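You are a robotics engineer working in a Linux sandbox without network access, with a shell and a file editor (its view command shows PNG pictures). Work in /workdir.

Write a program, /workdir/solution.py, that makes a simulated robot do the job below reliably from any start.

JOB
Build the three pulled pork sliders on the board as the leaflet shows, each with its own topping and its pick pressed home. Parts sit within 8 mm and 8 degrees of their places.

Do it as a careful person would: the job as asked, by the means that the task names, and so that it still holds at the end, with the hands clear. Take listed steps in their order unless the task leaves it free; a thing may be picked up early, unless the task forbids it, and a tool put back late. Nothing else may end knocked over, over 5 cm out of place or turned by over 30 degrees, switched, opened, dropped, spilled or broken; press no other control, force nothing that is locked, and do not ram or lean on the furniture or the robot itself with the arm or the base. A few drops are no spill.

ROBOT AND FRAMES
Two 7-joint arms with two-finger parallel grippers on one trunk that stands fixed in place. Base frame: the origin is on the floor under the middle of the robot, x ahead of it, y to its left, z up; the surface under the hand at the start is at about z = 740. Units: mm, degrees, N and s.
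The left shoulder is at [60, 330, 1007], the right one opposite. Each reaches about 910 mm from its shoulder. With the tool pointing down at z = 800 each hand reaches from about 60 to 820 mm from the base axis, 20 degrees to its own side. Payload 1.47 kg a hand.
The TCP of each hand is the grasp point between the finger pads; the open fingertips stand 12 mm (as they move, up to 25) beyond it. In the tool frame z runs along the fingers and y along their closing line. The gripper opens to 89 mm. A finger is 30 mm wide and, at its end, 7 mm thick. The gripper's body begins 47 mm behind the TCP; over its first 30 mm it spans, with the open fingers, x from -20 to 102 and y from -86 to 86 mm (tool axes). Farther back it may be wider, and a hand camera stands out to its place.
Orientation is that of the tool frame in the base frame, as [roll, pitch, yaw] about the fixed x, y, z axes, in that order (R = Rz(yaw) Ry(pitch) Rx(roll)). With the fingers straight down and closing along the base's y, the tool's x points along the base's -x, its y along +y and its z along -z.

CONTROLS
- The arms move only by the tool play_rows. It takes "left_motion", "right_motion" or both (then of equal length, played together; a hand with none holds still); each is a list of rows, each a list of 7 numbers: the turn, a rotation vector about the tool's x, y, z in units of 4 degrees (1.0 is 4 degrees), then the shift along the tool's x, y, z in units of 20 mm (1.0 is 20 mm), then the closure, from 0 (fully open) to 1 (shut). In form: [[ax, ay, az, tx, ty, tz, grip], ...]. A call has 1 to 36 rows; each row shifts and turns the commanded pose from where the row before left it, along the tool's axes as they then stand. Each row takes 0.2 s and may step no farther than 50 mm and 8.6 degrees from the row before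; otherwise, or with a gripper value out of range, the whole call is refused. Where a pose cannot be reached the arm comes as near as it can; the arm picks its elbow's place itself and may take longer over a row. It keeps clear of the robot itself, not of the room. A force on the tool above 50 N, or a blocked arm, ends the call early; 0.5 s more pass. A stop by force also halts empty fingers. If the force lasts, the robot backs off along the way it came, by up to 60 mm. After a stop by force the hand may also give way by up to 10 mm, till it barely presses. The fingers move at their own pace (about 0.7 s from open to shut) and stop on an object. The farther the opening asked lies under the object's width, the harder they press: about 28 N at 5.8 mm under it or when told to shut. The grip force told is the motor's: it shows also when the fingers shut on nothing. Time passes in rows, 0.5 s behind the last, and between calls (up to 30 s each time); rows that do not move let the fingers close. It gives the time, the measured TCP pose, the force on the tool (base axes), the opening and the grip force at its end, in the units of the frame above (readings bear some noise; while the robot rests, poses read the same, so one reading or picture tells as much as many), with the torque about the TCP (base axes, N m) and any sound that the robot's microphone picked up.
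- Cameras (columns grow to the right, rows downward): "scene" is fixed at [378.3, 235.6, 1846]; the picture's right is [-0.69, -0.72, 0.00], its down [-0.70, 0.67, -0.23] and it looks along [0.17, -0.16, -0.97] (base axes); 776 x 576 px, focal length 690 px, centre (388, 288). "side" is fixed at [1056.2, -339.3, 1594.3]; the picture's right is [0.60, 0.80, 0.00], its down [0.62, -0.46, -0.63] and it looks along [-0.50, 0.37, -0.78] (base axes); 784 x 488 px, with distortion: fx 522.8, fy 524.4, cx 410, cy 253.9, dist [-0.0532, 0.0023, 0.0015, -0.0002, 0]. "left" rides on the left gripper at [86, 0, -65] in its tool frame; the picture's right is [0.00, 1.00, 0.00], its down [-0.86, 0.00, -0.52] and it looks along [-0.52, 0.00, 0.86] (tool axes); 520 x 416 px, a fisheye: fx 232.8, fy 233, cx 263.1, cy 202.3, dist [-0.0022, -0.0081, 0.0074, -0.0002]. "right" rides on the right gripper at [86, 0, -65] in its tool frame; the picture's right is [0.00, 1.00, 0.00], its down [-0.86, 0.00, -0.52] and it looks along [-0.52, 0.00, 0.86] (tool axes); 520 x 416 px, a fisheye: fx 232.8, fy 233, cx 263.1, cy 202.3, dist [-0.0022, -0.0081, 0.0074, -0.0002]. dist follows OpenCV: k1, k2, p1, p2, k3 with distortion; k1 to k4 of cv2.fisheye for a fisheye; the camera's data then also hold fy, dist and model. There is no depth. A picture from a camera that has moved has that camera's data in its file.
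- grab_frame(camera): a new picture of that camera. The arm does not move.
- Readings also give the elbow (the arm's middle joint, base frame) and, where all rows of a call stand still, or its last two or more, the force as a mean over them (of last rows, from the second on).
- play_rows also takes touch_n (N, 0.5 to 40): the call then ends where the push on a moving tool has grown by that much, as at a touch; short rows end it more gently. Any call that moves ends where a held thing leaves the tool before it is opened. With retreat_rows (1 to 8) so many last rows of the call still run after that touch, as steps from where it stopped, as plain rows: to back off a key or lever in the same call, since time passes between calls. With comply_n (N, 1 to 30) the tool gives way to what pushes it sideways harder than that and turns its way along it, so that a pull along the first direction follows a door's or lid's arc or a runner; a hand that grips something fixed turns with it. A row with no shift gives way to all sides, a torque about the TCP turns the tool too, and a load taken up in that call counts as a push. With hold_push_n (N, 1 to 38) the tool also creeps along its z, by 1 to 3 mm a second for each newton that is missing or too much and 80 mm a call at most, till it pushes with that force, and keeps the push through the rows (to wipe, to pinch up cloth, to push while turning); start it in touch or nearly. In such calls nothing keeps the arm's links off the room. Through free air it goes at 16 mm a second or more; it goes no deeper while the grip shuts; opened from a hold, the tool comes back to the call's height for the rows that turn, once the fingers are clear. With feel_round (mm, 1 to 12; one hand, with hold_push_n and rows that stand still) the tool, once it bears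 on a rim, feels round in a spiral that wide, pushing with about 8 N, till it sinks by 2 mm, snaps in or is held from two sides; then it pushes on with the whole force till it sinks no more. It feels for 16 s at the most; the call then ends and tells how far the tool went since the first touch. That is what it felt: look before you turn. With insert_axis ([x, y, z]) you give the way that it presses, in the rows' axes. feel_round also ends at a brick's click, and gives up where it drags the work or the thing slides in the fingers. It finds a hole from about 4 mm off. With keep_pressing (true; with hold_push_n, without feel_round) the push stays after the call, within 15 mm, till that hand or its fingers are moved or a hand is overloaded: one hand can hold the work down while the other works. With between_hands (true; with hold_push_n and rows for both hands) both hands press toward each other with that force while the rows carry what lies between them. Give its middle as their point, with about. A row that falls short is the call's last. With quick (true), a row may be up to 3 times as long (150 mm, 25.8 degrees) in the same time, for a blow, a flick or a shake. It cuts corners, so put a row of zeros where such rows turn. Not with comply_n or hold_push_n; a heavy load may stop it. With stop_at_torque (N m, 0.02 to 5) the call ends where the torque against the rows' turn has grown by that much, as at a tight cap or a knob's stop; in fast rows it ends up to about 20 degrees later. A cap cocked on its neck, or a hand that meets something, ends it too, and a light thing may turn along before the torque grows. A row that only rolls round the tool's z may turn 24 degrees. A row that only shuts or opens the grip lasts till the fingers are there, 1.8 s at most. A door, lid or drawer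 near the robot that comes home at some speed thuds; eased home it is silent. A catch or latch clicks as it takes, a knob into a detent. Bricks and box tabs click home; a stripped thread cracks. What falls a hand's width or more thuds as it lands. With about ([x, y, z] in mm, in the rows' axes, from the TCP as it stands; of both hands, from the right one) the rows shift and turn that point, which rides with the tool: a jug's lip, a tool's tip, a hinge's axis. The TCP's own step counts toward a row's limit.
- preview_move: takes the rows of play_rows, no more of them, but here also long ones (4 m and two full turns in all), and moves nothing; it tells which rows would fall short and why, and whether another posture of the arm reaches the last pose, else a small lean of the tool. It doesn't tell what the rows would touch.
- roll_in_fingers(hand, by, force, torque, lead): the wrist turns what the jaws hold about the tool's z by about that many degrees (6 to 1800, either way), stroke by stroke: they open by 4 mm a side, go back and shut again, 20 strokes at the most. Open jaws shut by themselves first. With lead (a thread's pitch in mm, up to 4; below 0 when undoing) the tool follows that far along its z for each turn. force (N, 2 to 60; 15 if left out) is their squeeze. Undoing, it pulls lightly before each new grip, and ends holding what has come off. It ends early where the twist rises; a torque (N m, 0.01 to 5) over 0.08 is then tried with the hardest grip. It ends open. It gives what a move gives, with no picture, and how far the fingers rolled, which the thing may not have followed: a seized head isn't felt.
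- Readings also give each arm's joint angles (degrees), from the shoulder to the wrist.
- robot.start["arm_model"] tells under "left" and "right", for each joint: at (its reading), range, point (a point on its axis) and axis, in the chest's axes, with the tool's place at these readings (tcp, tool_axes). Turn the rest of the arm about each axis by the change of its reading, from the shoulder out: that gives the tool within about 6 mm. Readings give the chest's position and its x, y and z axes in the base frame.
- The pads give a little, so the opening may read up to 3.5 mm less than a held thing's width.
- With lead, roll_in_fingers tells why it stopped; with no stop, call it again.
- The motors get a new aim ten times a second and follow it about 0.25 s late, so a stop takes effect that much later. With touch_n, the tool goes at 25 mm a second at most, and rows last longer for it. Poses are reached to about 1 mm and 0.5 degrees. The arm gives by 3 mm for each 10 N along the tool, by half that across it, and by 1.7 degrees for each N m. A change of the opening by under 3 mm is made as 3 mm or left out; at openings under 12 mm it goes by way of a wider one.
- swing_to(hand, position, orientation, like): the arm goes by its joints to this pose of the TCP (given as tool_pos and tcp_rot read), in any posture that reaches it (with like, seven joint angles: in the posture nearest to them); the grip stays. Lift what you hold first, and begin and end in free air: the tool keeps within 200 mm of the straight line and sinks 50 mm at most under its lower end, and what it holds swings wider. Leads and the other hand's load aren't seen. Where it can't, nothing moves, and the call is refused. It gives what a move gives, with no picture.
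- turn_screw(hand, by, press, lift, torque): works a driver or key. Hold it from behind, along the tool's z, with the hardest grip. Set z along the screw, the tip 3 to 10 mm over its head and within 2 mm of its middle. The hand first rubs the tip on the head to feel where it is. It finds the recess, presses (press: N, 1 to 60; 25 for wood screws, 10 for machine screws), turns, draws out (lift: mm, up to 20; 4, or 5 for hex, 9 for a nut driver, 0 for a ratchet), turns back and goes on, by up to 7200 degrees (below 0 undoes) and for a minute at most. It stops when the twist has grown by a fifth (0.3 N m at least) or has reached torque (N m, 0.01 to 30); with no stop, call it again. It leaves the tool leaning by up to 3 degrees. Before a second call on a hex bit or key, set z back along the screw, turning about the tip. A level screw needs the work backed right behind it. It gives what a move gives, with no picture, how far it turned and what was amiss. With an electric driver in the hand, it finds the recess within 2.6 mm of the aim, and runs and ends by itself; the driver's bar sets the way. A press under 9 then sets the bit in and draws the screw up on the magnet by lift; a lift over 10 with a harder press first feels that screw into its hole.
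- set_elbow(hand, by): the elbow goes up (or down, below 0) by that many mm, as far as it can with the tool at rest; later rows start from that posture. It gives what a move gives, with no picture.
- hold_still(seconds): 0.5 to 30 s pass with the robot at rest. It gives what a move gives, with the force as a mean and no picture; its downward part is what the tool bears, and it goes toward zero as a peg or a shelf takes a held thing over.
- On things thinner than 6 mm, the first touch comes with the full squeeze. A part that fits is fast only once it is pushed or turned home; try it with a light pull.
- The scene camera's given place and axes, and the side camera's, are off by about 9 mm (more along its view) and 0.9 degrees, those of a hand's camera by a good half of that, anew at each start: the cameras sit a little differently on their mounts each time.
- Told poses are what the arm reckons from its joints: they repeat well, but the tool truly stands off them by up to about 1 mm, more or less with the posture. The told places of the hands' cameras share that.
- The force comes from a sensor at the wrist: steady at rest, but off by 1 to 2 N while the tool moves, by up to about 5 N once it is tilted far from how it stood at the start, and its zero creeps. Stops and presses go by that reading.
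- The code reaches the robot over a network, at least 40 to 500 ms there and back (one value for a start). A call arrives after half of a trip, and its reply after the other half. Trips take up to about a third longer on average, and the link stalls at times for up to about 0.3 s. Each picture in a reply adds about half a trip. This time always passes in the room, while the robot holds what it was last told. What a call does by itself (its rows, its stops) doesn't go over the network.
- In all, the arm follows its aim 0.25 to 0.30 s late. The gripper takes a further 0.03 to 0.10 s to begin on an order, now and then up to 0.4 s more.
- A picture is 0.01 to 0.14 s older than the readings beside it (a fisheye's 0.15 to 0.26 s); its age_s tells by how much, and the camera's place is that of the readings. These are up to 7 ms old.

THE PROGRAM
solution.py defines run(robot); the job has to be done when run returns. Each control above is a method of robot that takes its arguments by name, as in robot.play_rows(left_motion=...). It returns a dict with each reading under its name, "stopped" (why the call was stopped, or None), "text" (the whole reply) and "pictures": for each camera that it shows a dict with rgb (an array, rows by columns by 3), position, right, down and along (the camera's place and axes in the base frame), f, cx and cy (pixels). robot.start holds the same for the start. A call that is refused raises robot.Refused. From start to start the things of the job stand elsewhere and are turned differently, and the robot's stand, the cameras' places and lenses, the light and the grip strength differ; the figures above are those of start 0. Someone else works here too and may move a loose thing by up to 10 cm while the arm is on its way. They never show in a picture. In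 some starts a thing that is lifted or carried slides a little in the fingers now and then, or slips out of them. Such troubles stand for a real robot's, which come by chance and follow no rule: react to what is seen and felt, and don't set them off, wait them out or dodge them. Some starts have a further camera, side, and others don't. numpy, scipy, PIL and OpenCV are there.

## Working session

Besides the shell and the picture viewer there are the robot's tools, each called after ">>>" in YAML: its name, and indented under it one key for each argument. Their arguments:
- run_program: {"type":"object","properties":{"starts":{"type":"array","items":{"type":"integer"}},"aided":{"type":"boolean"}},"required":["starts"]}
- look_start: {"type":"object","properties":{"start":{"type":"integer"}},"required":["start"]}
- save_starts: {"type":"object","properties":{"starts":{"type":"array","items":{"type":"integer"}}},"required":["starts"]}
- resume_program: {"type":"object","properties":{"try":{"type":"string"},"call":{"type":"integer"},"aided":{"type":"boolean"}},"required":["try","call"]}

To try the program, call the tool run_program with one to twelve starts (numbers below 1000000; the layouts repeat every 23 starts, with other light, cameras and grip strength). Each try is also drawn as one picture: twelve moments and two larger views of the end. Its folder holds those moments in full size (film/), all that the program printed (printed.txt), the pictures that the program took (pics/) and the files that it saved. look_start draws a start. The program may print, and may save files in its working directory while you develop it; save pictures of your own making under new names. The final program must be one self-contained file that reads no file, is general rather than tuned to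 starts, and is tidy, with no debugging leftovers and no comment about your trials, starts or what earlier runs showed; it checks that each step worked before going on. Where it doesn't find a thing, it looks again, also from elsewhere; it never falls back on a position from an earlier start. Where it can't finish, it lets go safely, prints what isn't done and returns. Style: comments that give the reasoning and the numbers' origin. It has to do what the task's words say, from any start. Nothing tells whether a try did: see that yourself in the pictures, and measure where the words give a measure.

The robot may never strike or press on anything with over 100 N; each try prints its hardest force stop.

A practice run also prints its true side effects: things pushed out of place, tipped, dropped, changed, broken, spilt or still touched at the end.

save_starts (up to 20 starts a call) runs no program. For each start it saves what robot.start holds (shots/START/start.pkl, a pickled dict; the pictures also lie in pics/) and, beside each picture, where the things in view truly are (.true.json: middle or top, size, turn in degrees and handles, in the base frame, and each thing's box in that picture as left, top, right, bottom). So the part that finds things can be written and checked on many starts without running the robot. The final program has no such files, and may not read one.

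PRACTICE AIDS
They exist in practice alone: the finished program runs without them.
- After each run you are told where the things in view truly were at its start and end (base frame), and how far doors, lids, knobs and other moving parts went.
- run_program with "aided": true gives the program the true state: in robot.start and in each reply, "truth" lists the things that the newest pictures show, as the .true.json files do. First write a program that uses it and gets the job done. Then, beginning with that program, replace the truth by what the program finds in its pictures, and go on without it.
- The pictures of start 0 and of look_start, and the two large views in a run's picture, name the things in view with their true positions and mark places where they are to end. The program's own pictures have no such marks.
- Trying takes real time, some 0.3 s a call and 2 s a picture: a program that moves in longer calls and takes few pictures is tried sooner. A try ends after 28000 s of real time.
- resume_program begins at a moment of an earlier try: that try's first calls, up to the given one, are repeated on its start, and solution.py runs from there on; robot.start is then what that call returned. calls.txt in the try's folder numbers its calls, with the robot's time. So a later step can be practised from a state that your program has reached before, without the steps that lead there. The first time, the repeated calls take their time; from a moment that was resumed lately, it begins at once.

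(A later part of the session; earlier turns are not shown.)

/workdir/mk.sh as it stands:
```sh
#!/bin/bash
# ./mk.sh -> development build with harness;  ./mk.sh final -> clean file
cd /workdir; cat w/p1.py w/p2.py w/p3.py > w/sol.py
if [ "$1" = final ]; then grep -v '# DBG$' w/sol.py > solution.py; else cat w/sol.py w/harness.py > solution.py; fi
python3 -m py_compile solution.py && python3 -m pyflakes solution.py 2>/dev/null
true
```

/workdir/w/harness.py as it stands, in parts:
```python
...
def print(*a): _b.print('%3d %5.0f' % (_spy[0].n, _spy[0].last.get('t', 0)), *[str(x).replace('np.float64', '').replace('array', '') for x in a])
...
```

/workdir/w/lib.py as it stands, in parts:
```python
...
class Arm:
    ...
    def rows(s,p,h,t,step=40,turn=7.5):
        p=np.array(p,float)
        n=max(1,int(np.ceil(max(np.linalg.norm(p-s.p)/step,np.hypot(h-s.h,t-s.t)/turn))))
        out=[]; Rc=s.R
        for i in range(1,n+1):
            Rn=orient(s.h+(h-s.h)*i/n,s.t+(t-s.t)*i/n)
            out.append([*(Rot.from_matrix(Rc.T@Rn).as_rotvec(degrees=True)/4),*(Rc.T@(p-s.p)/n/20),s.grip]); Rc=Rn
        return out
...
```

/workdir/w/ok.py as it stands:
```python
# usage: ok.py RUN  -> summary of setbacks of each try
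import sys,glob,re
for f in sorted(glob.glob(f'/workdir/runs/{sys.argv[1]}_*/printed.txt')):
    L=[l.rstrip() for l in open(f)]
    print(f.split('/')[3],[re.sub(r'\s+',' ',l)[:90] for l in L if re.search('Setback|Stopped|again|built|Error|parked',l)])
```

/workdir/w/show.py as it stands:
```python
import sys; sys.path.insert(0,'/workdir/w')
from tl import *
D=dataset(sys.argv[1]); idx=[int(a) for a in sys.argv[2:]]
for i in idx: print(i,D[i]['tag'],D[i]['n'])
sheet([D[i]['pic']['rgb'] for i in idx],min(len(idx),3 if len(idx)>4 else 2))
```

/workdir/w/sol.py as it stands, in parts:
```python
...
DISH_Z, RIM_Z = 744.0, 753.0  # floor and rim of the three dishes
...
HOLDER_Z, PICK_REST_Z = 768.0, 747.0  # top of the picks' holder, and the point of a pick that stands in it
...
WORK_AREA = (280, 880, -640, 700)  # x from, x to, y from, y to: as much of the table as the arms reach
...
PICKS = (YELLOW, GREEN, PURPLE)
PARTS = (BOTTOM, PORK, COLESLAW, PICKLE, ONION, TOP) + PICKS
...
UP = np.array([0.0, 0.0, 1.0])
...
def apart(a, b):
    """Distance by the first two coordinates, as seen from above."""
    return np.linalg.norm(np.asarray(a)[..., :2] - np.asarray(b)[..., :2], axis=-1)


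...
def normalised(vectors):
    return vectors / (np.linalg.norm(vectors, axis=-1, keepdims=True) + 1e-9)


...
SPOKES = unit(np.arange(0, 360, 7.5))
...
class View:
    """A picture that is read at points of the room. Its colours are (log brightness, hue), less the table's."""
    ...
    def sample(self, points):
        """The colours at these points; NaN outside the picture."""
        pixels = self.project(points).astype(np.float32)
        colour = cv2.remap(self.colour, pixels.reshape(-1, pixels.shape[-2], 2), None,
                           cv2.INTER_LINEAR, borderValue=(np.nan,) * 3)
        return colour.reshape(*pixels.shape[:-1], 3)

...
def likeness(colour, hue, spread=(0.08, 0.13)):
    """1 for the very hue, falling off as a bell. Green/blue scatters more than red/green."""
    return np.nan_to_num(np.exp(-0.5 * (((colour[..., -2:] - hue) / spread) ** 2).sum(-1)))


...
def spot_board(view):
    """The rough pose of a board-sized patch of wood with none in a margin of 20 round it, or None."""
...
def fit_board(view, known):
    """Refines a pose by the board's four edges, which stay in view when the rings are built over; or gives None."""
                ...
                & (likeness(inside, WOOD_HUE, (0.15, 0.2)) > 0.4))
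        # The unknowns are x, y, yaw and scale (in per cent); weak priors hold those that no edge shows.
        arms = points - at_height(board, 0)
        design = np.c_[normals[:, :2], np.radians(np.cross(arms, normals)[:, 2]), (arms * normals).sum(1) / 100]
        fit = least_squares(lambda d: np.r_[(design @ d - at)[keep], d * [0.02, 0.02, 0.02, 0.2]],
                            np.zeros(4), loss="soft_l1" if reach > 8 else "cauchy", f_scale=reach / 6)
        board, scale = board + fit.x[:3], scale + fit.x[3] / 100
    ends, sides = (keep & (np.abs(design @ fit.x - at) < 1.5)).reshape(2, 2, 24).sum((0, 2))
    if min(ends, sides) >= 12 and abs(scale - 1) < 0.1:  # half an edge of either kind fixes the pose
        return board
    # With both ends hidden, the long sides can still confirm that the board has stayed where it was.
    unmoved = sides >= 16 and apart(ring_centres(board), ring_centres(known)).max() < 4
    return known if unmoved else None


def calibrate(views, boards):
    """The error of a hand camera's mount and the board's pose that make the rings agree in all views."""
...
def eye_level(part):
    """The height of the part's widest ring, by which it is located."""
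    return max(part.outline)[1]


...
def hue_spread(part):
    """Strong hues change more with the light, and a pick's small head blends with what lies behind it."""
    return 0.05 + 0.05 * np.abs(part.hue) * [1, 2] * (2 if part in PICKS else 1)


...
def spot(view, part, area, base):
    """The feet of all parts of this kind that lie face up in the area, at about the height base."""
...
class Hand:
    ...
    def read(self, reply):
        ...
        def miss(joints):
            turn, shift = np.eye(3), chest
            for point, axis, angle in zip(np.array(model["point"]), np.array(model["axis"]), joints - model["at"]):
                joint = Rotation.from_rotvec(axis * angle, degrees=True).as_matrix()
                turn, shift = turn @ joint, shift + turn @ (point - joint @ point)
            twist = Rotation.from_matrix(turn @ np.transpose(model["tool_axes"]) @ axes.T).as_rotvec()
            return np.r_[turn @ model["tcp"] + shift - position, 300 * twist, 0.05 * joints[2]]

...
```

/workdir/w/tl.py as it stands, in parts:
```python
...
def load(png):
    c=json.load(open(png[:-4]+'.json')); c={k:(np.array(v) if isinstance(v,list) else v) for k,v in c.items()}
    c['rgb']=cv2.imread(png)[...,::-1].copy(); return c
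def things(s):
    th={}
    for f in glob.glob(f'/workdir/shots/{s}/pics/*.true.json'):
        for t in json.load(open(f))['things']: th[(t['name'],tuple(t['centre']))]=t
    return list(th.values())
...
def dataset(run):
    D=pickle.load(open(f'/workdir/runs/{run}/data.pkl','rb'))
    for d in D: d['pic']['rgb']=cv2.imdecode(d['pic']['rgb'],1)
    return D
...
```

>>> run_program:
  starts: [100,101,102,103,104,105]
  aided: true

```text
start 100: the program ran to its end; ended at 562 s after 321 calls; force stops 0; side effects: none; picture: runs/042_start100/film.png
truly, at the start (base frame, mm): slider board middle [505.0, 75.0, 749.0], turned 31.0 degrees; bun bottom middle [540.0, 455.0, 752.0], turned -74.0 degrees; pulled pork portion middle [662.0, -144.0, 753.0], turned -81.0 degrees; coleslaw portion middle [447.0, -207.0, 749.0], turned -61.0 degrees; bun top middle [631.0, 481.0, 757.0], turned -74.0 degrees; bun bottom middle [564.0, 374.0, 752.0], turned -74.0 degrees; pulled pork portion middle [674.0, -228.0, 753.0], turned -81.0 degrees; pickle slice middle [486.0, -275.0, 749.0], turned -61.0 degrees; bun top middle [654.0, 399.0, 757.0], turned -74.0 degrees; bun bottom middle [587.0, 292.0, 752.0], turned -74.0 degrees; pulled pork portion middle [687.0, -312.0, 753.0], turned -81.0 degrees; onion slice middle [409.0, -140.0, 749.0], turned -61.0 degrees; bun top middle [677.0, 318.0, 757.0], turned -74.0 degrees; yellow pick middle [733.0, 9.0, 777.0], turned -124.0 degrees; green pick middle [708.0, -28.0, 777.0], turned -124.0 degrees; purple pick middle [758.0, 47.0, 777.0], turned -124.0 degrees
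truly, at the end (base frame, mm): slider board middle [505.0, 75.0, 749.0], turned 31.0 degrees; bun bottom middle [429.0, 30.0, 766.0], turned -128.0 degrees; pulled pork portion middle [580.0, 121.0, 783.0], turned -60.0 degrees; coleslaw portion middle [581.0, 119.0, 797.0], turned -38.0 degrees; bun top middle [428.0, 27.0, 815.0], turned -128.0 degrees; bun bottom middle [504.0, 75.0, 766.0], turned -93.0 degrees; pulled pork portion middle [505.0, 74.0, 783.0], turned -49.0 degrees; pickle slice middle [506.0, 75.0, 796.0], turned -25.0 degrees; bun top middle [505.0, 74.0, 814.0], turned -110.0 degrees; bun bottom middle [579.0, 120.0, 766.0], turned -78.0 degrees; pulled pork portion middle [428.0, 29.0, 783.0], turned -38.0 degrees; onion slice middle [430.0, 30.0, 797.0], turned -46.0 degrees; bun top middle [581.0, 120.0, 815.0], turned -97.0 degrees; yellow pick middle [581.0, 120.0, 838.0], turned -121.0 degrees; green pick middle [505.0, 74.0, 837.0], turned -106.0 degrees; purple pick middle [428.0, 27.0, 838.0], turned -140.0 degrees
                                                                                                                                                                                                                                                                                                                                                                                                                                                                                                                                                                                                                                                                                                                                                                                                                                                                                                                                                                                                                                                                                                                                                                                                                                                                                                                                                                                    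                                                                                                                                                                                                                                                                                                                                                                                                                                                                                                                                                                                                                                                                                                                                                                                                                                                                                                                                                                                                                                                                                                                                                                                                              .

start 101: the program ran to its end; ended at 585 s after 330 calls; force stops 0; side effects: none; picture: runs/042_start101/film.png
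truly, at the start (base frame, mm): slider board middle [656.0, 12.0, 749.0], turned -93.0 degrees; bun bottom middle [589.0, 447.0, 752.0], turned -106.0 degrees; pulled pork portion middle [757.0, -260.0, 753.0], turned -101.0 degrees; coleslaw portion middle [542.0, -308.0, 749.0], turned -87.0 degrees; bun top middle [680.0, 422.0, 757.0], turned -106.0 degrees; bun bottom middle [566.0, 365.0, 752.0], turned -106.0 degrees; pulled pork portion middle [741.0, -343.0, 753.0], turned -101.0 degrees; pickle slice middle [546.0, -385.0, 749.0], turned -87.0 degrees; bun top middle [657.0, 340.0, 757.0], turned -106.0 degrees; bun bottom middle [544.0, 283.0, 752.0], turned -106.0 degrees; pulled pork portion middle [725.0, -427.0, 753.0], turned -101.0 degrees; onion slice middle [537.0, -230.0, 749.0], turned -87.0 degrees; bun top middle [634.0, 258.0, 757.0], turned -106.0 degrees; yellow pick middle [798.0, -113.0, 777.0], turned -76.0 degrees; green pick middle [808.0, -157.0, 777.0], turned -76.0 degrees; purple pick middle [787.0, -70.0, 777.0], turned -76.0 degrees
truly, at the end (base frame, mm): slider board middle [656.0, 12.0, 749.0], turned -93.0 degrees; bun bottom middle [651.0, -76.0, 766.0], turned -152.0 degrees; pulled pork portion middle [663.0, 98.0, 783.0], turned -71.0 degrees; coleslaw portion middle [661.0, 99.0, 797.0], turned -54.0 degrees; bun top middle [654.0, -78.0, 815.0], turned -149.0 degrees; bun bottom middle [657.0, 11.0, 766.0], turned -138.0 degrees; pulled pork portion middle [656.0, 8.0, 783.0], turned -71.0 degrees; pickle slice middle [652.0, 10.0, 796.0], turned -51.0 degrees; bun top middle [658.0, 11.0, 815.0], turned -133.0 degrees; bun bottom middle [660.0, 101.0, 766.0], turned -105.0 degrees; pulled pork portion middle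 [649.0, -77.0, 783.0], turned -70.0 degrees; onion slice middle [651.0, -78.0, 797.0], turned -76.0 degrees; bun top middle [663.0, 100.0, 815.0], turned -134.0 degrees; yellow pick middle [663.0, 100.0, 838.0], turned -57.0 degrees; green pick middle [658.0, 11.0, 837.0], turned -59.0 degrees; purple pick middle [654.0, -78.0, 838.0], turned -72.0 degrees
                                                                                                                                                                                                                                                                                                                                                                                                                                                                                                                                                                                                                                                                                                                                                                                                                                                                                                                                                                                                                                                                                                                                                                                                                                                                                                                                                                                                                                                                                                                                                                                                                                                                                                                                                                                                                                                                                                                                                                                                                                                                                                                        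                                                                                                                                                                                                                                                                                                                                                                                                                                                                          .

start 102: the program ran to its end; ended at 503 s after 321 calls; force stops 0; side effects: none; picture: runs/042_start102/film.png
truly, at the start (base frame, mm): slider board middle [558.0, 47.0, 749.0], turned 56.0 degrees; bun bottom middle [501.0, 457.0, 752.0], turned -88.0 degrees; pulled pork portion middle [702.0, -194.0, 753.0], turned -85.0 degrees; coleslaw portion middle [520.0, -286.0, 749.0], turned -72.0 degrees; bun top middle [595.0, 460.0, 757.0], turned -88.0 degrees; bun bottom middle [503.0, 372.0, 752.0], turned -88.0 degrees; pulled pork portion middle [710.0, -279.0, 753.0], turned -85.0 degrees; pickle slice middle [544.0, -360.0, 749.0], turned -72.0 degrees; bun top middle [597.0, 375.0, 757.0], turned -88.0 degrees; bun bottom middle [506.0, 287.0, 752.0], turned -88.0 degrees; pulled pork portion middle [718.0, -363.0, 753.0], turned -85.0 degrees; onion slice middle [496.0, -212.0, 749.0], turned -72.0 degrees; bun top middle [600.0, 290.0, 757.0], turned -88.0 degrees; yellow pick middle [783.0, -20.0, 777.0], turned -89.0 degrees; green pick middle [783.0, -65.0, 777.0], turned -89.0 degrees; purple pick middle [782.0, 25.0, 777.0], turned -89.0 degrees
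truly, at the end (base frame, mm): slider board middle [558.0, 47.0, 749.0], turned 56.0 degrees; bun bottom middle [508.0, -25.0, 766.0], turned -142.0 degrees; pulled pork portion middle [608.0, 119.0, 783.0], turned -59.0 degrees; coleslaw portion middle [608.0, 119.0, 797.0], turned -39.0 degrees; bun top middle [508.0, -27.0, 815.0], turned -139.0 degrees; bun bottom middle [557.0, 48.0, 766.0], turned -124.0 degrees; pulled pork portion middle [557.0, 47.0, 783.0], turned -52.0 degrees; pickle slice middle [559.0, 48.0, 796.0], turned -31.0 degrees; bun top middle [560.0, 49.0, 814.0], turned -123.0 degrees; bun bottom middle [607.0, 120.0, 766.0], turned -103.0 degrees; pulled pork portion middle [508.0, -26.0, 783.0], turned -46.0 degrees; onion slice middle [507.0, -27.0, 797.0], turned -52.0 degrees; bun top middle [609.0, 123.0, 815.0], turned -103.0 degrees; yellow pick middle [609.0, 123.0, 838.0], turned -59.0 degrees; green pick middle [560.0, 49.0, 837.0], turned -73.0 degrees; purple pick middle [508.0, -27.0, 838.0], turned -105.0 degrees
                                                                                                                                                                                                                                                                                                                                                                                                                                                                                                                                                                                                                                                                                                                                                                                                                                                                                                                                                                                                                                                                                                                                                                                                                                                                                                                                                                              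                                                                                                                                                                                                                                                                                                                                                                                                                                                                                                                                                                                                                                                                                                                                                                                                                                                                                                                                                                                                                                                                                                                                                                                                                    .

start 103: the program ran to its end; ended at 528 s after 319 calls; force stops 0; side effects: none; picture: runs/042_start103/film.png
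truly, at the start (base frame, mm): slider board middle [542.0, 42.0, 749.0], turned -150.0 degrees; bun bottom middle [620.0, 510.0, 752.0], turned -109.0 degrees; pulled pork portion middle [701.0, -173.0, 753.0], turned -86.0 degrees; coleslaw portion middle [511.0, -265.0, 749.0], turned -84.0 degrees; bun top middle [709.0, 479.0, 757.0], turned -109.0 degrees; bun bottom middle [592.0, 430.0, 752.0], turned -109.0 degrees; pulled pork portion middle [706.0, -258.0, 753.0], turned -86.0 degrees; pickle slice middle [520.0, -343.0, 749.0], turned -84.0 degrees; bun top middle [681.0, 399.0, 757.0], turned -109.0 degrees; bun bottom middle [564.0, 350.0, 752.0], turned -109.0 degrees; pulled pork portion middle [712.0, -343.0, 753.0], turned -86.0 degrees; onion slice middle [502.0, -187.0, 749.0], turned -84.0 degrees; bun top middle [653.0, 319.0, 757.0], turned -109.0 degrees; yellow pick middle [739.0, 91.0, 777.0], turned -85.0 degrees; green pick middle [743.0, 46.0, 777.0], turned -85.0 degrees; purple pick middle [735.0, 136.0, 777.0], turned -85.0 degrees
truly, at the end (base frame, mm): slider board middle [542.0, 42.0, 749.0], turned -150.0 degrees; bun bottom middle [463.0, -2.0, 766.0], turned -172.0 degrees; pulled pork portion middle [619.0, 86.0, 783.0], turned -64.0 degrees; coleslaw portion middle [619.0, 87.0, 797.0], turned -55.0 degrees; bun top middle [466.0, -2.0, 815.0], turned -162.0 degrees; bun bottom middle [541.0, 42.0, 766.0], turned -149.0 degrees; pulled pork portion middle [542.0, 42.0, 783.0], turned -55.0 degrees; pickle slice middle [541.0, 42.0, 797.0], turned -45.0 degrees; bun top middle [543.0, 43.0, 815.0], turned -147.0 degrees; bun bottom middle [617.0, 87.0, 766.0], turned -135.0 degrees; pulled pork portion middle [464.0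, -2.0, 783.0], turned -42.0 degrees; onion slice middle [465.0, -2.0, 797.0], turned -63.0 degrees; bun top middle [618.0, 85.0, 815.0], turned -130.0 degrees; yellow pick middle [618.0, 85.0, 838.0], turned -74.0 degrees; green pick middle [543.0, 43.0, 838.0], turned -93.0 degrees; purple pick middle [466.0, -2.0, 838.0], turned -107.0 degrees
                                                                                                                                                                                                                                                                                                                                                                                                                                                                                                                                                                                                                                                                                                                                                                                                                                                                                                                                                                                                                                                                                                                                                                                                                                                                                                                                                                                                                                                                                                                                                                                                                                                                                                                                                                                                                                                                                                                                                                                                                                                                                                                                   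                                                                                                                                                                                                                                                                                                                                                                                                                                                               .

start 104: the program ran to its end; ended at 288 s after 169 calls; force stops 0; side effects: none; picture: runs/042_start104/film.png
truly, at the start (base frame, mm): slider board middle [559.0, 111.0, 749.0], turned -156.0 degrees; bun bottom middle [548.0, 463.0, 752.0], turned -68.0 degrees; pulled pork portion middle [667.0, -151.0, 753.0], turned -83.0 degrees; coleslaw portion middle [453.0, -193.0, 749.0], turned -85.0 degrees; bun top middle [635.0, 499.0, 757.0], turned -68.0 degrees; bun bottom middle [580.0, 385.0, 752.0], turned -68.0 degrees; pulled pork portion middle [678.0, -235.0, 753.0], turned -83.0 degrees; pickle slice middle [459.0, -271.0, 749.0], turned -85.0 degrees; bun top middle [667.0, 420.0, 757.0], turned -68.0 degrees; bun bottom middle [612.0, 306.0, 752.0], turned -68.0 degrees; pulled pork portion middle [689.0, -319.0, 753.0], turned -83.0 degrees; onion slice middle [447.0, -116.0, 749.0], turned -85.0 degrees; bun top middle [699.0, 341.0, 757.0], turned -68.0 degrees; yellow pick middle [768.0, 14.0, 777.0], turned -98.0 degrees; green pick middle [761.0, -30.0, 777.0], turned -98.0 degrees; purple pick middle [774.0, 59.0, 777.0], turned -98.0 degrees
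truly, at the end (base frame, mm): slider board middle [559.0, 111.0, 749.0], turned -156.0 degrees; bun bottom middle [548.0, 463.0, 752.0], turned -68.0 degrees; pulled pork portion middle [667.0, -151.0, 753.0], turned -83.0 degrees; coleslaw portion middle [453.0, -193.0, 749.0], turned -85.0 degrees; bun top middle [635.0, 499.0, 757.0], turned -68.0 degrees; bun bottom middle [580.0, 385.0, 752.0], turned -68.0 degrees; pulled pork portion middle [678.0, -235.0, 753.0], turned -83.0 degrees; pickle slice middle [459.0, -271.0, 749.0], turned -85.0 degrees; bun top middle [667.0, 420.0, 757.0], turned -68.0 degrees; bun bottom middle [612.0, 306.0, 752.0], turned -68.0 degrees; pulled pork portion middle [689.0, -319.0, 753.0], turned -83.0 degrees; onion slice middle [447.0, -116.0, 749.0], turned -85.0 degrees; bun top middle [699.0, 341.0, 757.0], turned -68.0 degrees; yellow pick middle [768.0, 14.0, 777.0], turned -98.0 degrees; green pick middle [761.0, -30.0, 777.0], turned -98.0 degrees; purple pick middle [774.0, 59.0, 777.0], turned -98.0 degrees
                                                                                                                                                                                                                                                                                                                                                                                                                                                                                                                                                                                                                                                                                                                                                                                                                                                                                                                                                                                                                                                                                                                                                                                                                                                                                                                                                                         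                                                                                                                                                                                                                                                                                                                                                                                                                                                                                                                                                                                                                                                                                                                                                                                                                                                                                                                                                                                                                                                                                                                                                                                                                         .

start 105: the program ran to its end; ended at 568 s after 342 calls; force stops 0; side effects: none; picture: runs/042_start105/film.png
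truly, at the start (base frame, mm): slider board middle [517.0, 80.0, 749.0], turned -162.0 degrees; bun bottom middle [512.0, 433.0, 752.0], turned -97.0 degrees; pulled pork portion middle [702.0, -231.0, 753.0], turned -69.0 degrees; coleslaw portion middle [527.0, -232.0, 749.0], turned -86.0 degrees; bun top middle [605.0, 421.0, 757.0], turned -97.0 degrees; bun bottom middle [501.0, 348.0, 752.0], turned -97.0 degrees; pulled pork portion middle [732.0, -311.0, 753.0], turned -69.0 degrees; pickle slice middle [533.0, -310.0, 749.0], turned -86.0 degrees; bun top middle [594.0, 337.0, 757.0], turned -97.0 degrees; bun bottom middle [490.0, 264.0, 752.0], turned -97.0 degrees; pulled pork portion middle [763.0, -390.0, 753.0], turned -69.0 degrees; onion slice middle [522.0, -154.0, 749.0], turned -86.0 degrees; bun top middle [584.0, 252.0, 757.0], turned -97.0 degrees; yellow pick middle [784.0, 140.0, 777.0], turned -59.0 degrees; green pick middle [808.0, 102.0, 777.0], turned -59.0 degrees; purple pick middle [761.0, 179.0, 777.0], turned -59.0 degrees
truly, at the end (base frame, mm): slider board middle [517.0, 80.0, 749.0], turned -162.0 degrees; bun bottom middle [516.0, 79.0, 766.0], turned -140.0 degrees; pulled pork portion middle [602.0, 106.0, 783.0], turned -40.0 degrees; coleslaw portion middle [601.0, 104.0, 797.0], turned -60.0 degrees; bun top middle [432.0, 53.0, 815.0], turned -141.0 degrees; bun bottom middle [431.0, 52.0, 766.0], turned -119.0 degrees; pulled pork portion middle [517.0, 78.0, 783.0], turned -29.0 degrees; pickle slice middle [514.0, 78.0, 797.0], turned -77.0 degrees; bun top middle [518.0, 78.0, 815.0], turned -129.0 degrees; bun bottom middle [600.0, 106.0, 766.0], turned -111.0 degrees; pulled pork portion middle [432.0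, 52.0, 783.0], turned -19.0 degrees; onion slice middle [433.0, 53.0, 797.0], turned -62.0 degrees; bun top middle [602.0, 106.0, 815.0], turned -111.0 degrees; yellow pick middle [602.0, 106.0, 838.0], turned -67.0 degrees; green pick middle [518.0, 78.0, 838.0], turned -71.0 degrees; purple pick middle [432.0, 53.0, 838.0], turned -83.0 degrees
                                                                                                                                                                                                                                                                                                                                                                                                                                                                                                                                                                                                                                                                                                                                                                                                                                                                                                                                                                                                                                                                                                                                                                                                                                                                                                                                                                                                                                                                                                                                                                                                                                                                                                                                                                                                                                                                                                                                                                                                                                                                                                                                  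                                                                                                                                                                                                                                                                                                                                                                                                                                                                .
```

```bash
cd /workdir && python3 w/ok.py 042 | cut -c1-400; head -30 runs/042_start104/printed.txt | cut -c1-170; python3 w/show.py 042_start104 0 1 2 3 4 5
```

```text
042_start100 ['320 557 The three sliders are built.']
042_start101 ['329 580 The three sliders are built.']
042_start102 ['320 499 The three sliders are built.']
042_start103 ['318 524 The three sliders are built.']
042_start104 [' 17 32 Looking again: there are too few views of the board.', ' 36 65 Looking again: there are too few views of the board.', ' 51 87 Looking again: there are too few views of the board.', ' 68 115 Looking again: there are too few views of the board.', ' 86 149 Looking again: there are too few views of the board.', '101 172 Looking again: there are too few views of the board.', '118 
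042_start105 ['341 564 The three sliders are built.']
 17    32 Looking again: there are too few views of the board.
 20    41   short [-1.9  0.1 -2.8] 3.3904641143778718 [  8.5  -5.2  26.  130.8   4.4  24.4  -3. ]
 23    47   short [ 2.8  0.6 -1.7] 3.314994461144462 [-24.9 -14.7  -0.1 142.4   0.6  22.6  -0.8]
 36    65 Looking again: there are too few views of the board.
 51    87 Looking again: there are too few views of the board.
 68   115 Looking again: there are too few views of the board.
 74   135   short [-3.3  0.1 -0.2] 3.280038824946251 [ 29.   10.3  12.2 118.1  -6.1  21.9   4.7]
 86   149 Looking again: there are too few views of the board.
101   172 Looking again: there are too few views of the board.
118   199 Looking again: there are too few views of the board.
135   230 Looking again: there are too few views of the board.
150   255 Looking again: there are too few views of the board.
167   282 Looking again: there are too few views of the board.
167   282 Stopped: the board is not found. Not done: the bun bottom of slider 1, the bun bottom of slider 2, the bun bottom of slider 3, the pulled pork of slider 1, the 
169   288 mounts [[0.0, 0.0, 0.0, 0.0, 0.0, 0.0], [0.0, 0.0, 0.0, 0.0, 0.0, 0.0]]
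                                                                                                                                                                          
0 ['surveys', 'find_board', 'prepare', 'build'] 5
1 ['look', 'look_down', 'calibrate_hand', 'find_board'] 7
2 ['look', 'calibrate_hand', 'find_board', 'prepare'] 9
3 ['look', 'calibrate_hand', 'find_board', 'prepare'] 11
4 ['look', 'calibrate_hand', 'find_board', 'prepare'] 13
5 ['look', 'calibrate_hand', 'find_board', 'prepare'] 15
```

View /workdir/w/a.png

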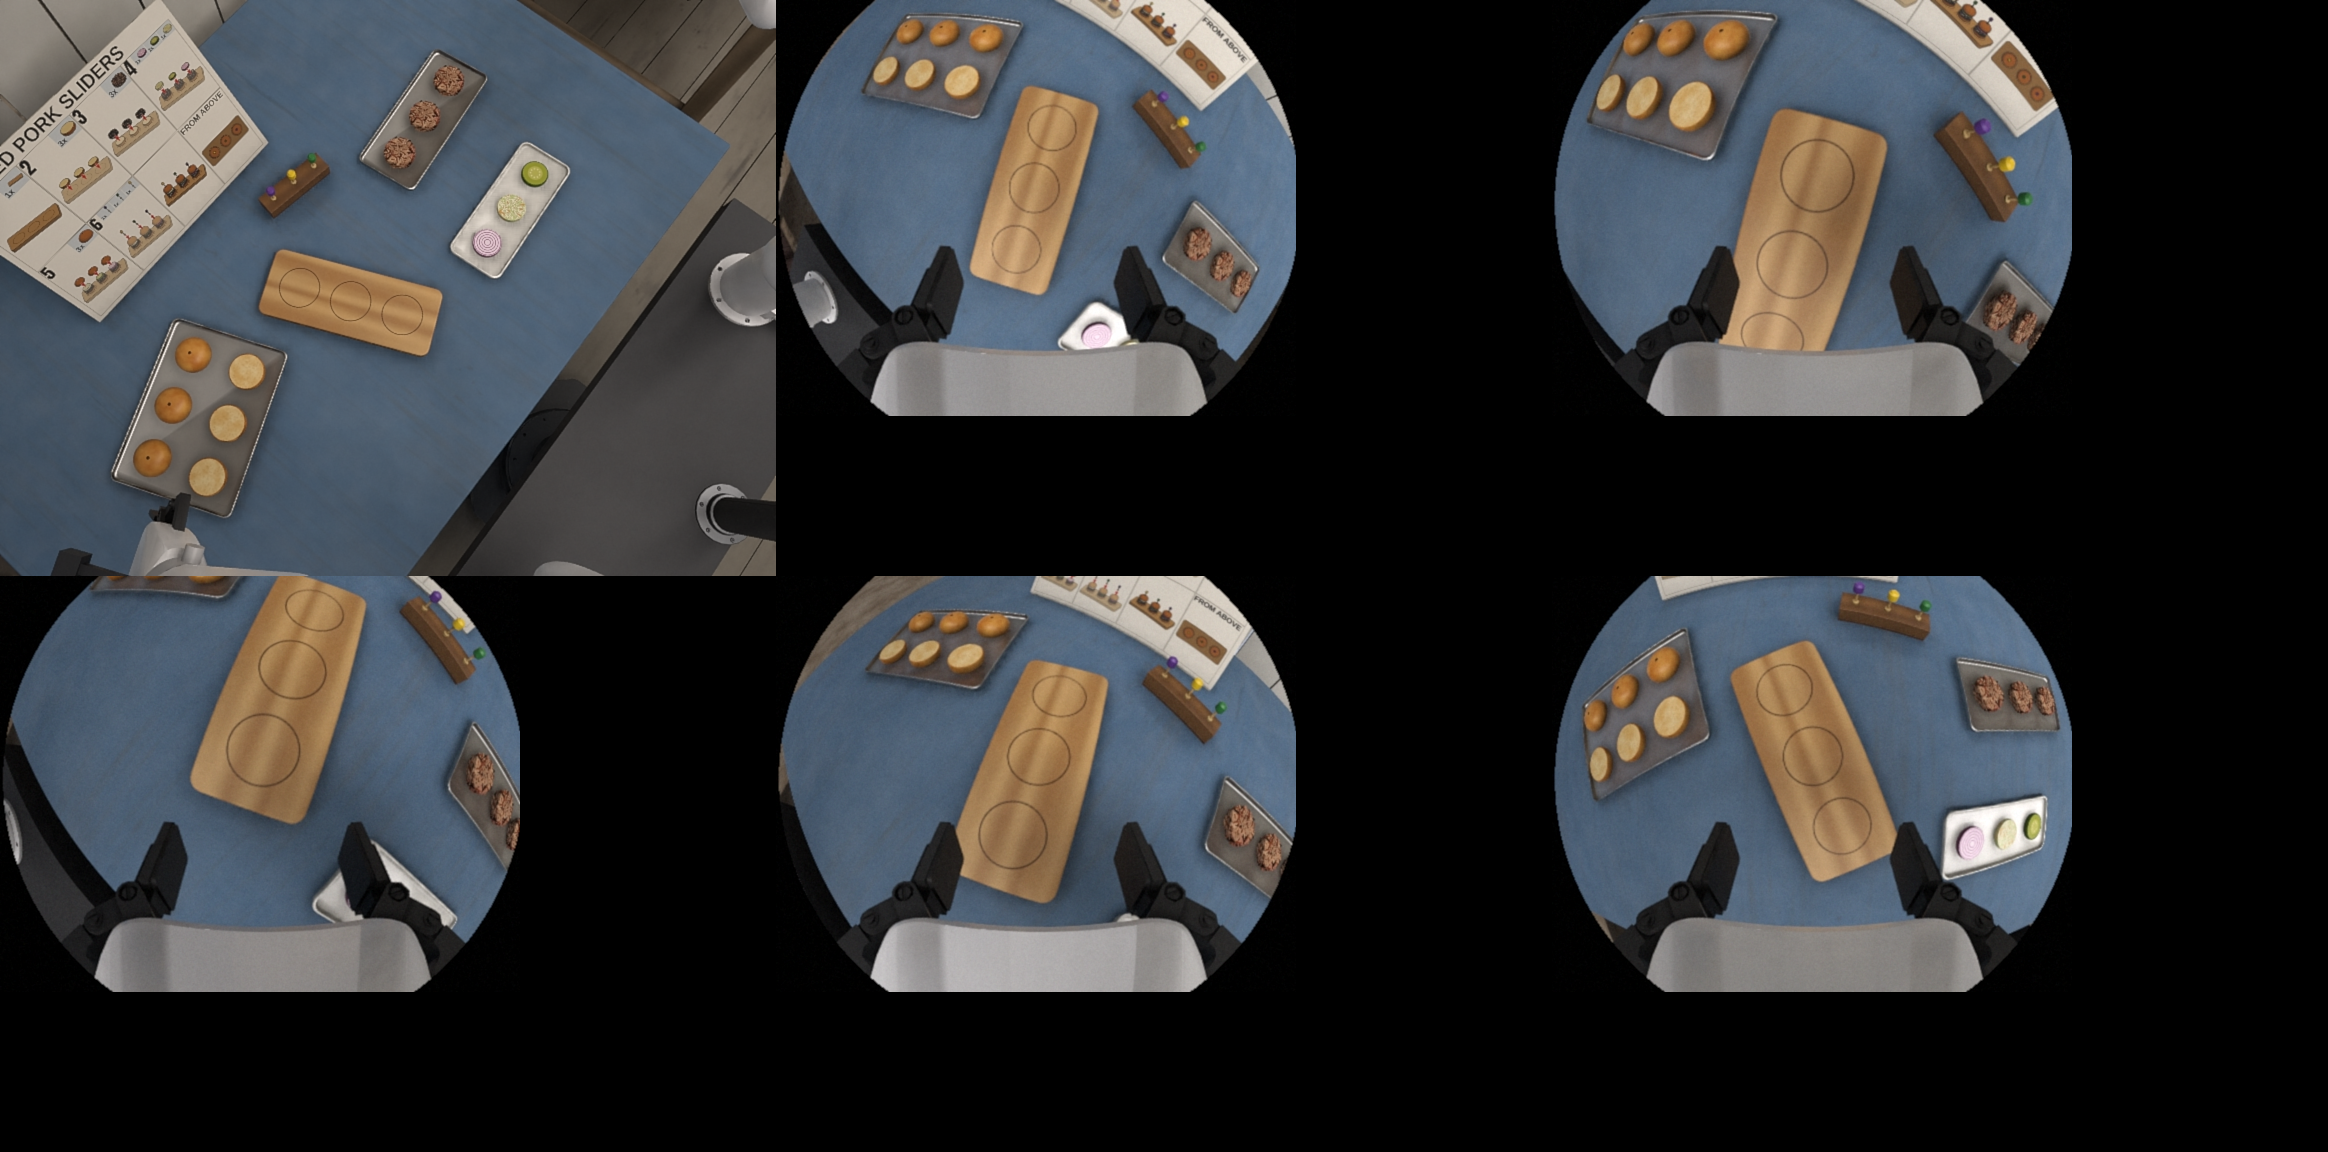

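```bash
cd /workdir && cat > w/t1.py <<'E'
import sys; sys.path.insert(0,'/workdir/w')
from tl import *
import re
src=open('/workdir/w/sol.py').read().replace("    if min(ends, sides) >= 12 and","    print('   ends',ends,'sides',sides,'scale %.3f'%scale,board)\n    if min(ends, sides) >= 12 and")
exec(src)
D=dataset('042_start104')
for i in range(1,8):
    d=D[i]; v=View(d['pic']); print(i,d['tag'][1],d['board'],v.position); print('  ->',fit_board(v,d['board']))
E
python3 w/t1.py
```

```text
1 look_down [ 565.  110. -156.] [ 550.6   96.7 1047.9]
   ends 48 sides 44 scale 0.926 [ 556.   108.4 -155.8]
  -> [ 556.   108.4 -155.8]
2 calibrate_hand [ 556.   108.4 -155.8] [621.  133.7 947.9]
   ends 24 sides 31 scale 0.891 [ 564.4  112.9 -155.7]
  -> None
3 calibrate_hand [ 556.   108.4 -155.8] [462.   58.2 947.6]
   ends 40 sides 43 scale 0.881 [ 546.1  104.  -155.8]
  -> None
4 calibrate_hand [ 556.   108.4 -155.8] [485.4  47.3 964.7]
   ends 46 sides 41 scale 0.900 [ 555.   108.4 -155.8]
  -> [ 556.   108.4 -155.8]
5 calibrate_hand [ 556.   108.4 -155.8] [536.6 108.  998.2]
   ends 46 sides 43 scale 0.911 [ 554.5  111.4 -155.7]
  -> [ 554.5  111.4 -155.7]
6 calibrate_hand [ 556.   108.4 -155.8] [553.9  89.  997.4]
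   ends 37 sides 44 scale 0.910 [ 557.5  106.5 -155.9]
  -> [ 557.5  106.5 -155.9]
7 look_down [ 556.   108.4 -155.8] [ 540.6   -0.3 1089.3]
   ends 48 sides 44 scale 0.982 [ 562.7  107.6 -156.1]
  -> [ 562.7  107.6 -156.1]
```

```bash
cd /workdir && cat > w/t2.py <<'E'
import sys; sys.path.insert(0,'/workdir/w')
from tl import *
import re,ast,io,contextlib
from sol import *
M={}
for f in glob.glob('/workdir/runs/0[234]*/printed.txt'):
    m=re.search(r'mounts (\[\[.*\]\])',open(f).read())
    if m and 'None' not in m.group(1): M[f.split('start')[1].split('/')[0]]=ast.literal_eval(m.group(1))
A=np.array([m for v in M.values() for m in v]); A=A[np.abs(A).sum(1)>0]
print(len(A),'std',A.std(0).round(2).tolist(),'max',np.abs(A).max(0).tolist())
rng=np.random.default_rng(int(sys.argv[1])); bad=0;n=0
for run in ['042_start100','042_start101','042_start102','042_start103','042_start104','042_start105','036_start23','036_start26','036_start27','036_start29']:
    D=dataset(run)
    for cam in ('right','left'):
        S=[d for d in D if d['cam']==cam and 'calibrate_hand' in d['tag']][:6]
        if len(S)<6: continue
        tb=[t for d in S for t in d['truth'] if 'board' in t['name']][0]
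        true=next((d['mount'] for d in D[14:] if d['cam']==cam and d['mount'] is not None and np.any(d['mount'])),np.array([0,0,-22.,0,0,0]))
        for k in range(3):
            err=np.r_[rng.uniform(-14,14,2),rng.choice([-35,-28,28,35]),rng.uniform(-1.5,1.5,3)]
            def mk(d):
                p=dict(d['pic']); v=View(p,true-err); p.update(position=v.position,right=v.axes[0],down=v.axes[1],along=v.axes[2]); return View(p)
            V=[mk(d) for d in S]; n+=1
            b=fit_board(V[0],S[0]['board'])
            if b is None:
                b=spot_board(V[0]); b=None if b is None else fit_board(V[0],b)
            if b is None: bad+=1; print(run,cam,err.round(),'first view'); continue
            B=[fit_board(v,b) for v in V[1:]]; ok=[i for i in range(5) if B[i] is not None]
            if len(ok)<4: bad+=1; print(run,cam,err.round(),'views',ok); continue
            try:
                with contextlib.redirect_stdout(io.StringIO()): m,bb=calibrate([V[1+i] for i in ok],[B[i] for i in ok])
                e=apart(bb,tb['centre'])
                if e>2.5 or (run!='042_start104' and np.abs(m-err)[:3].max()>2): bad+=1; print(run,cam,err.round(),'off',round(e,1),(m-err).round(1))
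            except Trouble as t: bad+=1; print(run,cam,err.round(),t)
print(bad,'of',n)
E
sed -i 's/abs(scale - 1) < 0.1:/abs(scale - 1) < 0.25:/' w/p1.py; ./mk.sh; python3 w/t2.py 0
```

```text
58 std [3.32, 3.37, 5.49, 0.29, 0.34, 0.4] max [7.55, 8.57, 15.11, 0.73, 1.07, 1.01]
0 of 57
```

>>> save_starts:
  starts: [200,201,202,203,204,205,206,207,208,209,210,211,212,213,214,215,216,217,218,219]

```text
shots/200: start.pkl, pics/000_scene.true.json, pics/000_right.true.json, pics/000_left.true.json, pics/000_side.true.json
shots/201: start.pkl, pics/000_scene.true.json, pics/000_right.true.json, pics/000_left.true.json, pics/000_side.true.json
shots/202: start.pkl, pics/000_scene.true.json, pics/000_right.true.json, pics/000_left.true.json, pics/000_side.true.json
shots/203: start.pkl, pics/000_scene.true.json, pics/000_right.true.json, pics/000_left.true.json, pics/000_side.true.json
shots/204: start.pkl, pics/000_scene.true.json, pics/000_right.true.json, pics/000_left.true.json, pics/000_side.true.json
shots/205: start.pkl, pics/000_scene.true.json, pics/000_right.true.json, pics/000_left.true.json, pics/000_side.true.json
shots/206: start.pkl, pics/000_scene.true.json, pics/000_right.true.json, pics/000_left.true.json, pics/000_side.true.json
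shots/207: start.pkl, pics/000_scene.true.json, pics/000_right.true.json, pics/000_left.true.json, pics/000_side.true.json
shots/208: start.pkl, pics/000_scene.true.json, pics/000_right.true.json, pics/000_left.true.json, pics/000_side.true.json
shots/209: start.pkl, pics/000_scene.true.json, pics/000_right.true.json, pics/000_left.true.json, pics/000_side.true.json
shots/210: start.pkl, pics/000_scene.true.json, pics/000_right.true.json, pics/000_left.true.json, pics/000_side.true.json
shots/211: start.pkl, pics/000_scene.true.json, pics/000_right.true.json, pics/000_left.true.json, pics/000_side.true.json
shots/212: start.pkl, pics/000_scene.true.json, pics/000_right.true.json, pics/000_left.true.json, pics/000_side.true.json
shots/213: start.pkl, pics/000_scene.true.json, pics/000_right.true.json, pics/000_left.true.json, pics/000_side.true.json
shots/214: start.pkl, pics/000_scene.true.json, pics/000_right.true.json, pics/000_left.true.json, pics/000_side.true.json
shots/215: start.pkl, pics/000_scene.true.json, pics/000_right.true.json, pics/000_left.true.json, pics/000_side.true.json
shots/216: start.pkl, pics/000_scene.true.json, pics/000_right.true.json, pics/000_left.true.json, pics/000_side.true.json
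shots/217: start.pkl, pics/000_scene.true.json, pics/000_right.true.json, pics/000_left.true.json, pics/000_side.true.json
shots/218: start.pkl, pics/000_scene.true.json, pics/000_right.true.json, pics/000_left.true.json, pics/000_side.true.json
shots/219: start.pkl, pics/000_scene.true.json, pics/000_right.true.json, pics/000_left.true.json, pics/000_side.true.json
```

>>> save_starts:
  starts: [220,221,222,223,224,225,226,227,228,229,230,231,232,233,234,235,236,237,238,239]

```text
shots/220: start.pkl, pics/000_scene.true.json, pics/000_right.true.json, pics/000_left.true.json, pics/000_side.true.json
shots/221: start.pkl, pics/000_scene.true.json, pics/000_right.true.json, pics/000_left.true.json, pics/000_side.true.json
shots/222: start.pkl, pics/000_scene.true.json, pics/000_right.true.json, pics/000_left.true.json, pics/000_side.true.json
shots/223: start.pkl, pics/000_scene.true.json, pics/000_right.true.json, pics/000_left.true.json, pics/000_side.true.json
shots/224: start.pkl, pics/000_scene.true.json, pics/000_right.true.json, pics/000_left.true.json, pics/000_side.true.json
shots/225: start.pkl, pics/000_scene.true.json, pics/000_right.true.json, pics/000_left.true.json, pics/000_side.true.json
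shots/226: start.pkl, pics/000_scene.true.json, pics/000_right.true.json, pics/000_left.true.json, pics/000_side.true.json
shots/227: start.pkl, pics/000_scene.true.json, pics/000_right.true.json, pics/000_left.true.json, pics/000_side.true.json
shots/228: start.pkl, pics/000_scene.true.json, pics/000_right.true.json, pics/000_left.true.json, pics/000_side.true.json
shots/229: start.pkl, pics/000_scene.true.json, pics/000_right.true.json, pics/000_left.true.json, pics/000_side.true.json
shots/230: start.pkl, pics/000_scene.true.json, pics/000_right.true.json, pics/000_left.true.json, pics/000_side.true.json
shots/231: start.pkl, pics/000_scene.true.json, pics/000_right.true.json, pics/000_left.true.json, pics/000_side.true.json
shots/232: start.pkl, pics/000_scene.true.json, pics/000_right.true.json, pics/000_left.true.json, pics/000_side.true.json
shots/233: start.pkl, pics/000_scene.true.json, pics/000_right.true.json, pics/000_left.true.json, pics/000_side.true.json
shots/234: start.pkl, pics/000_scene.true.json, pics/000_right.true.json, pics/000_left.true.json, pics/000_side.true.json
shots/235: start.pkl, pics/000_scene.true.json, pics/000_right.true.json, pics/000_left.true.json, pics/000_side.true.json
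shots/236: start.pkl, pics/000_scene.true.json, pics/000_right.true.json, pics/000_left.true.json, pics/000_side.true.json
shots/237: start.pkl, pics/000_scene.true.json, pics/000_right.true.json, pics/000_left.true.json, pics/000_side.true.json
shots/238: start.pkl, pics/000_scene.true.json, pics/000_right.true.json, pics/000_left.true.json, pics/000_side.true.json
shots/239: start.pkl, pics/000_scene.true.json, pics/000_right.true.json, pics/000_left.true.json, pics/000_side.true.json
```

>>> save_starts:
  starts: [240,241,242,243,244,245,246,247,248,249,250,251,252,253,254,255,256,257,258,259]

```text
shots/240: start.pkl, pics/000_scene.true.json, pics/000_right.true.json, pics/000_left.true.json, pics/000_side.true.json
shots/241: start.pkl, pics/000_scene.true.json, pics/000_right.true.json, pics/000_left.true.json, pics/000_side.true.json
shots/242: start.pkl, pics/000_scene.true.json, pics/000_right.true.json, pics/000_left.true.json, pics/000_side.true.json
shots/243: start.pkl, pics/000_scene.true.json, pics/000_right.true.json, pics/000_left.true.json, pics/000_side.true.json
shots/244: start.pkl, pics/000_scene.true.json, pics/000_right.true.json, pics/000_left.true.json, pics/000_side.true.json
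shots/245: start.pkl, pics/000_scene.true.json, pics/000_right.true.json, pics/000_left.true.json, pics/000_side.true.json
shots/246: start.pkl, pics/000_scene.true.json, pics/000_right.true.json, pics/000_left.true.json, pics/000_side.true.json
shots/247: start.pkl, pics/000_scene.true.json, pics/000_right.true.json, pics/000_left.true.json, pics/000_side.true.json
shots/248: start.pkl, pics/000_scene.true.json, pics/000_right.true.json, pics/000_left.true.json, pics/000_side.true.json
shots/249: start.pkl, pics/000_scene.true.json, pics/000_right.true.json, pics/000_left.true.json, pics/000_side.true.json
shots/250: start.pkl, pics/000_scene.true.json, pics/000_right.true.json, pics/000_left.true.json, pics/000_side.true.json
shots/251: start.pkl, pics/000_scene.true.json, pics/000_right.true.json, pics/000_left.true.json, pics/000_side.true.json
shots/252: start.pkl, pics/000_scene.true.json, pics/000_right.true.json, pics/000_left.true.json, pics/000_side.true.json
shots/253: start.pkl, pics/000_scene.true.json, pics/000_right.true.json, pics/000_left.true.json, pics/000_side.true.json
shots/254: start.pkl, pics/000_scene.true.json, pics/000_right.true.json, pics/000_left.true.json, pics/000_side.true.json
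shots/255: start.pkl, pics/000_scene.true.json, pics/000_right.true.json, pics/000_left.true.json, pics/000_side.true.json
shots/256: start.pkl, pics/000_scene.true.json, pics/000_right.true.json, pics/000_left.true.json, pics/000_side.true.json
shots/257: start.pkl, pics/000_scene.true.json, pics/000_right.true.json, pics/000_left.true.json, pics/000_side.true.json
shots/258: start.pkl, pics/000_scene.true.json, pics/000_right.true.json, pics/000_left.true.json, pics/000_side.true.json
shots/259: start.pkl, pics/000_scene.true.json, pics/000_right.true.json, pics/000_left.true.json, pics/000_side.true.json
```

```bash
cd /workdir && cat > w/t3.py <<'E'
import sys; sys.path.insert(0,'/workdir/w')
from tl import *
from sol import *
import collections
def kind(n): return next(p for p in PARTS if p.name.split()[-1] in n and p.name.split()[0] in n)
H=collections.defaultdict(list); miss=collections.Counter(); tot=collections.Counter(); rows=[]; models=collections.Counter()
for s in range(200,260):
    S=pickle.load(open(f'/workdir/shots/{s}/start.pkl','rb'))
    for cam in ('scene','left','right'):
        p=S['pictures'][cam]; v=View(p); models[(cam,p.get('model'),p['rgb'].shape if cam!='scene' else 0)]+=1
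        T=json.load(open(f'/workdir/shots/{s}/pics/000_{cam}.true.json'))['things']; allT=things(s)
        if cam=='scene':
            b=spot_board(v); tb=[t for t in allT if 'board' in t['name']][0]
            if b is None or apart(b,tb['centre'])>45: print(s,'board',b,tb['centre'])
        else:
            g=cv2.cvtColor(p['rgb'],cv2.COLOR_RGB2GRAY).astype(np.float32)
            rows.append((s,cam,np.median(g[g>24]),np.median(np.abs(g-cv2.medianBlur(g,3))[100:250,150:370].ravel()+0),np.abs(g-cv2.GaussianBlur(g,(0,0),1))[100:250,150:370].mean(),(p['rgb'].max(2)>252).mean()*100,p['f']))
        for part in PARTS:
            mine=[t for t in T if 'board' not in t['name'] and kind(t['name']) is part]
            if not mine: continue
            F=spot(v,part,WORK_AREA,PICK_REST_Z if part in PICKS else DISH_Z)
            for f in F:
                if min(apart(f,t['centre']) for t in allT if 'board' not in t['name'] and kind(t['name']) is part)>45: print(s,cam,'false',part.name,f)
            for t in mine:
                if cam!='scene' and np.degrees(np.arccos(normalised(np.array(t['centre'])-v.position)@v.axes[2]))>45: continue
                tot[cam[0]=='s',part.name]+=1
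                near=[f for f in F if apart(f,t['centre'])<45]
                if not near: miss[cam[0]=='s',part.name]+=1
                else:
                    r=max(part.outline)[0]; c=np.median(v.sample(near[0]+eye_level(part)*UP+np.linspace(.25,.8,6)[:,None,None]*r*SPOKES).reshape(-1,3),0)
                    H[cam[0]=='s',part.name].append((likeness(c,part.hue,hue_spread(part)),s))
print(models)
for k in sorted(tot): print(k,miss[k],'/',tot[k],[(round(float(a),2),s) for a,s in sorted(H[k])[:3]])
for j,n in ((2,'bright'),(4,'grain'),(5,'sat%'),(6,'f')):
    o=sorted(rows,key=lambda r:r[j]); print(n,[(r[0],r[1][0],round(float(r[j]),1)) for r in o[:3]+o[len(o)//2:len(o)//2+1]+o[-3:]])
E
time python3 w/t3.py
```

```text
204 right false pulled pork [735.4  33.6 744. ]
205 scene false coleslaw [ 564.9 -272.2  744. ]
207 scene false coleslaw [ 590.7 -330.4  744. ]
217 scene false coleslaw [ 561.1 -364.7  744. ]
218 board [635. 100.  24.] [542.0, 42.0, 749.0]
234 scene false coleslaw [ 538.8 -310.1  744. ]
236 scene false coleslaw [ 455.8 -455.6  744. ]
237 left false coleslaw [559.8 429.8 744. ]
251 right false coleslaw [500.1 368.9 744. ]
Counter({('scene', None, 0): 60, ('left', 'fisheye', (416, 520, 3)): 60, ('right', 'fisheye', (416, 520, 3)): 60})
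(False, 'bun bottom') 43 / 198 [(0.49, 251), (0.65, 210), (0.66, 209)]
(False, 'bun top') 33 / 216 [(0.1, 212), (0.41, 245), (0.52, 256)]
(False, 'coleslaw') 1 / 67 [(0.53, 237), (0.55, 216), (0.55, 251)]
(False, 'green pick') 68 / 118 [(0.01, 257), (0.01, 212), (0.01, 244)]
(False, 'onion') 8 / 95 [(0.87, 203), (0.87, 230), (0.88, 253)]
(False, 'pickle') 0 / 62 [(0.83, 206), (0.87, 241), (0.88, 218)]
(False, 'pulled pork') 114 / 266 [(0.86, 241), (0.86, 255), (0.86, 230)]
(False, 'purple pick') 61 / 119 [(0.02, 217), (0.04, 233), (0.05, 209)]
(False, 'yellow pick') 71 / 120 [(0.06, 201), (0.14, 253), (0.17, 219)]
(True, 'bun bottom') 16 / 180 [(0.88, 201), (0.89, 251), (0.92, 237)]
(True, 'bun top') 0 / 180 [(0.87, 238), (0.87, 248), (0.88, 210)]
(True, 'coleslaw') 7 / 60 [(0.67, 205), (0.7, 236), (0.85, 241)]
(True, 'green pick') 1 / 60 [(0.6, 258), (0.69, 201), (0.73, 236)]
(True, 'onion') 9 / 60 [(0.54, 205), (0.66, 251), (0.66, 239)]
(True, 'pickle') 12 / 60 [(0.01, 234), (0.06, 217), (0.41, 241)]
(True, 'pulled pork') 3 / 180 [(0.88, 238), (0.89, 226), (0.89, 238)]
(True, 'purple pick') 1 / 60 [(0.82, 205), (0.9, 236), (0.91, 249)]
(True, 'yellow pick') 0 / 60 [(0.27, 241), (0.77, 231), (0.87, 259)]
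bright [(221, 'l', 82.0), (231, 'l', 86.0), (226, 'r', 87.0), (221, 'r', 110.0), (216, 'r', 160.0), (251, 'r', 161.0), (237, 'r', 163.0)]
grain [(200, 'l', 0.9), (246, 'l', 0.9), (204, 'l', 0.9), (256, 'r', 1.9), (206, 'r', 3.7), (234, 'r', 4.0), (239, 'r', 4.1)]
sat% [(200, 'l', 0.0), (201, 'r', 0.0), (202, 'l', 0.0), (222, 'r', 0.0), (216, 'r', 5.3), (251, 'r', 9.3), (237, 'r', 10.3)]
f [(200, 'l', 232.8), (200, 'r', 232.8), (201, 'l', 232.8), (230, 'l', 232.8), (258, 'r', 232.8), (259, 'l', 232.8), (259, 'r', 232.8)]
real	8m10.232s
user	8m0.225s
sys	0m13.980s
```

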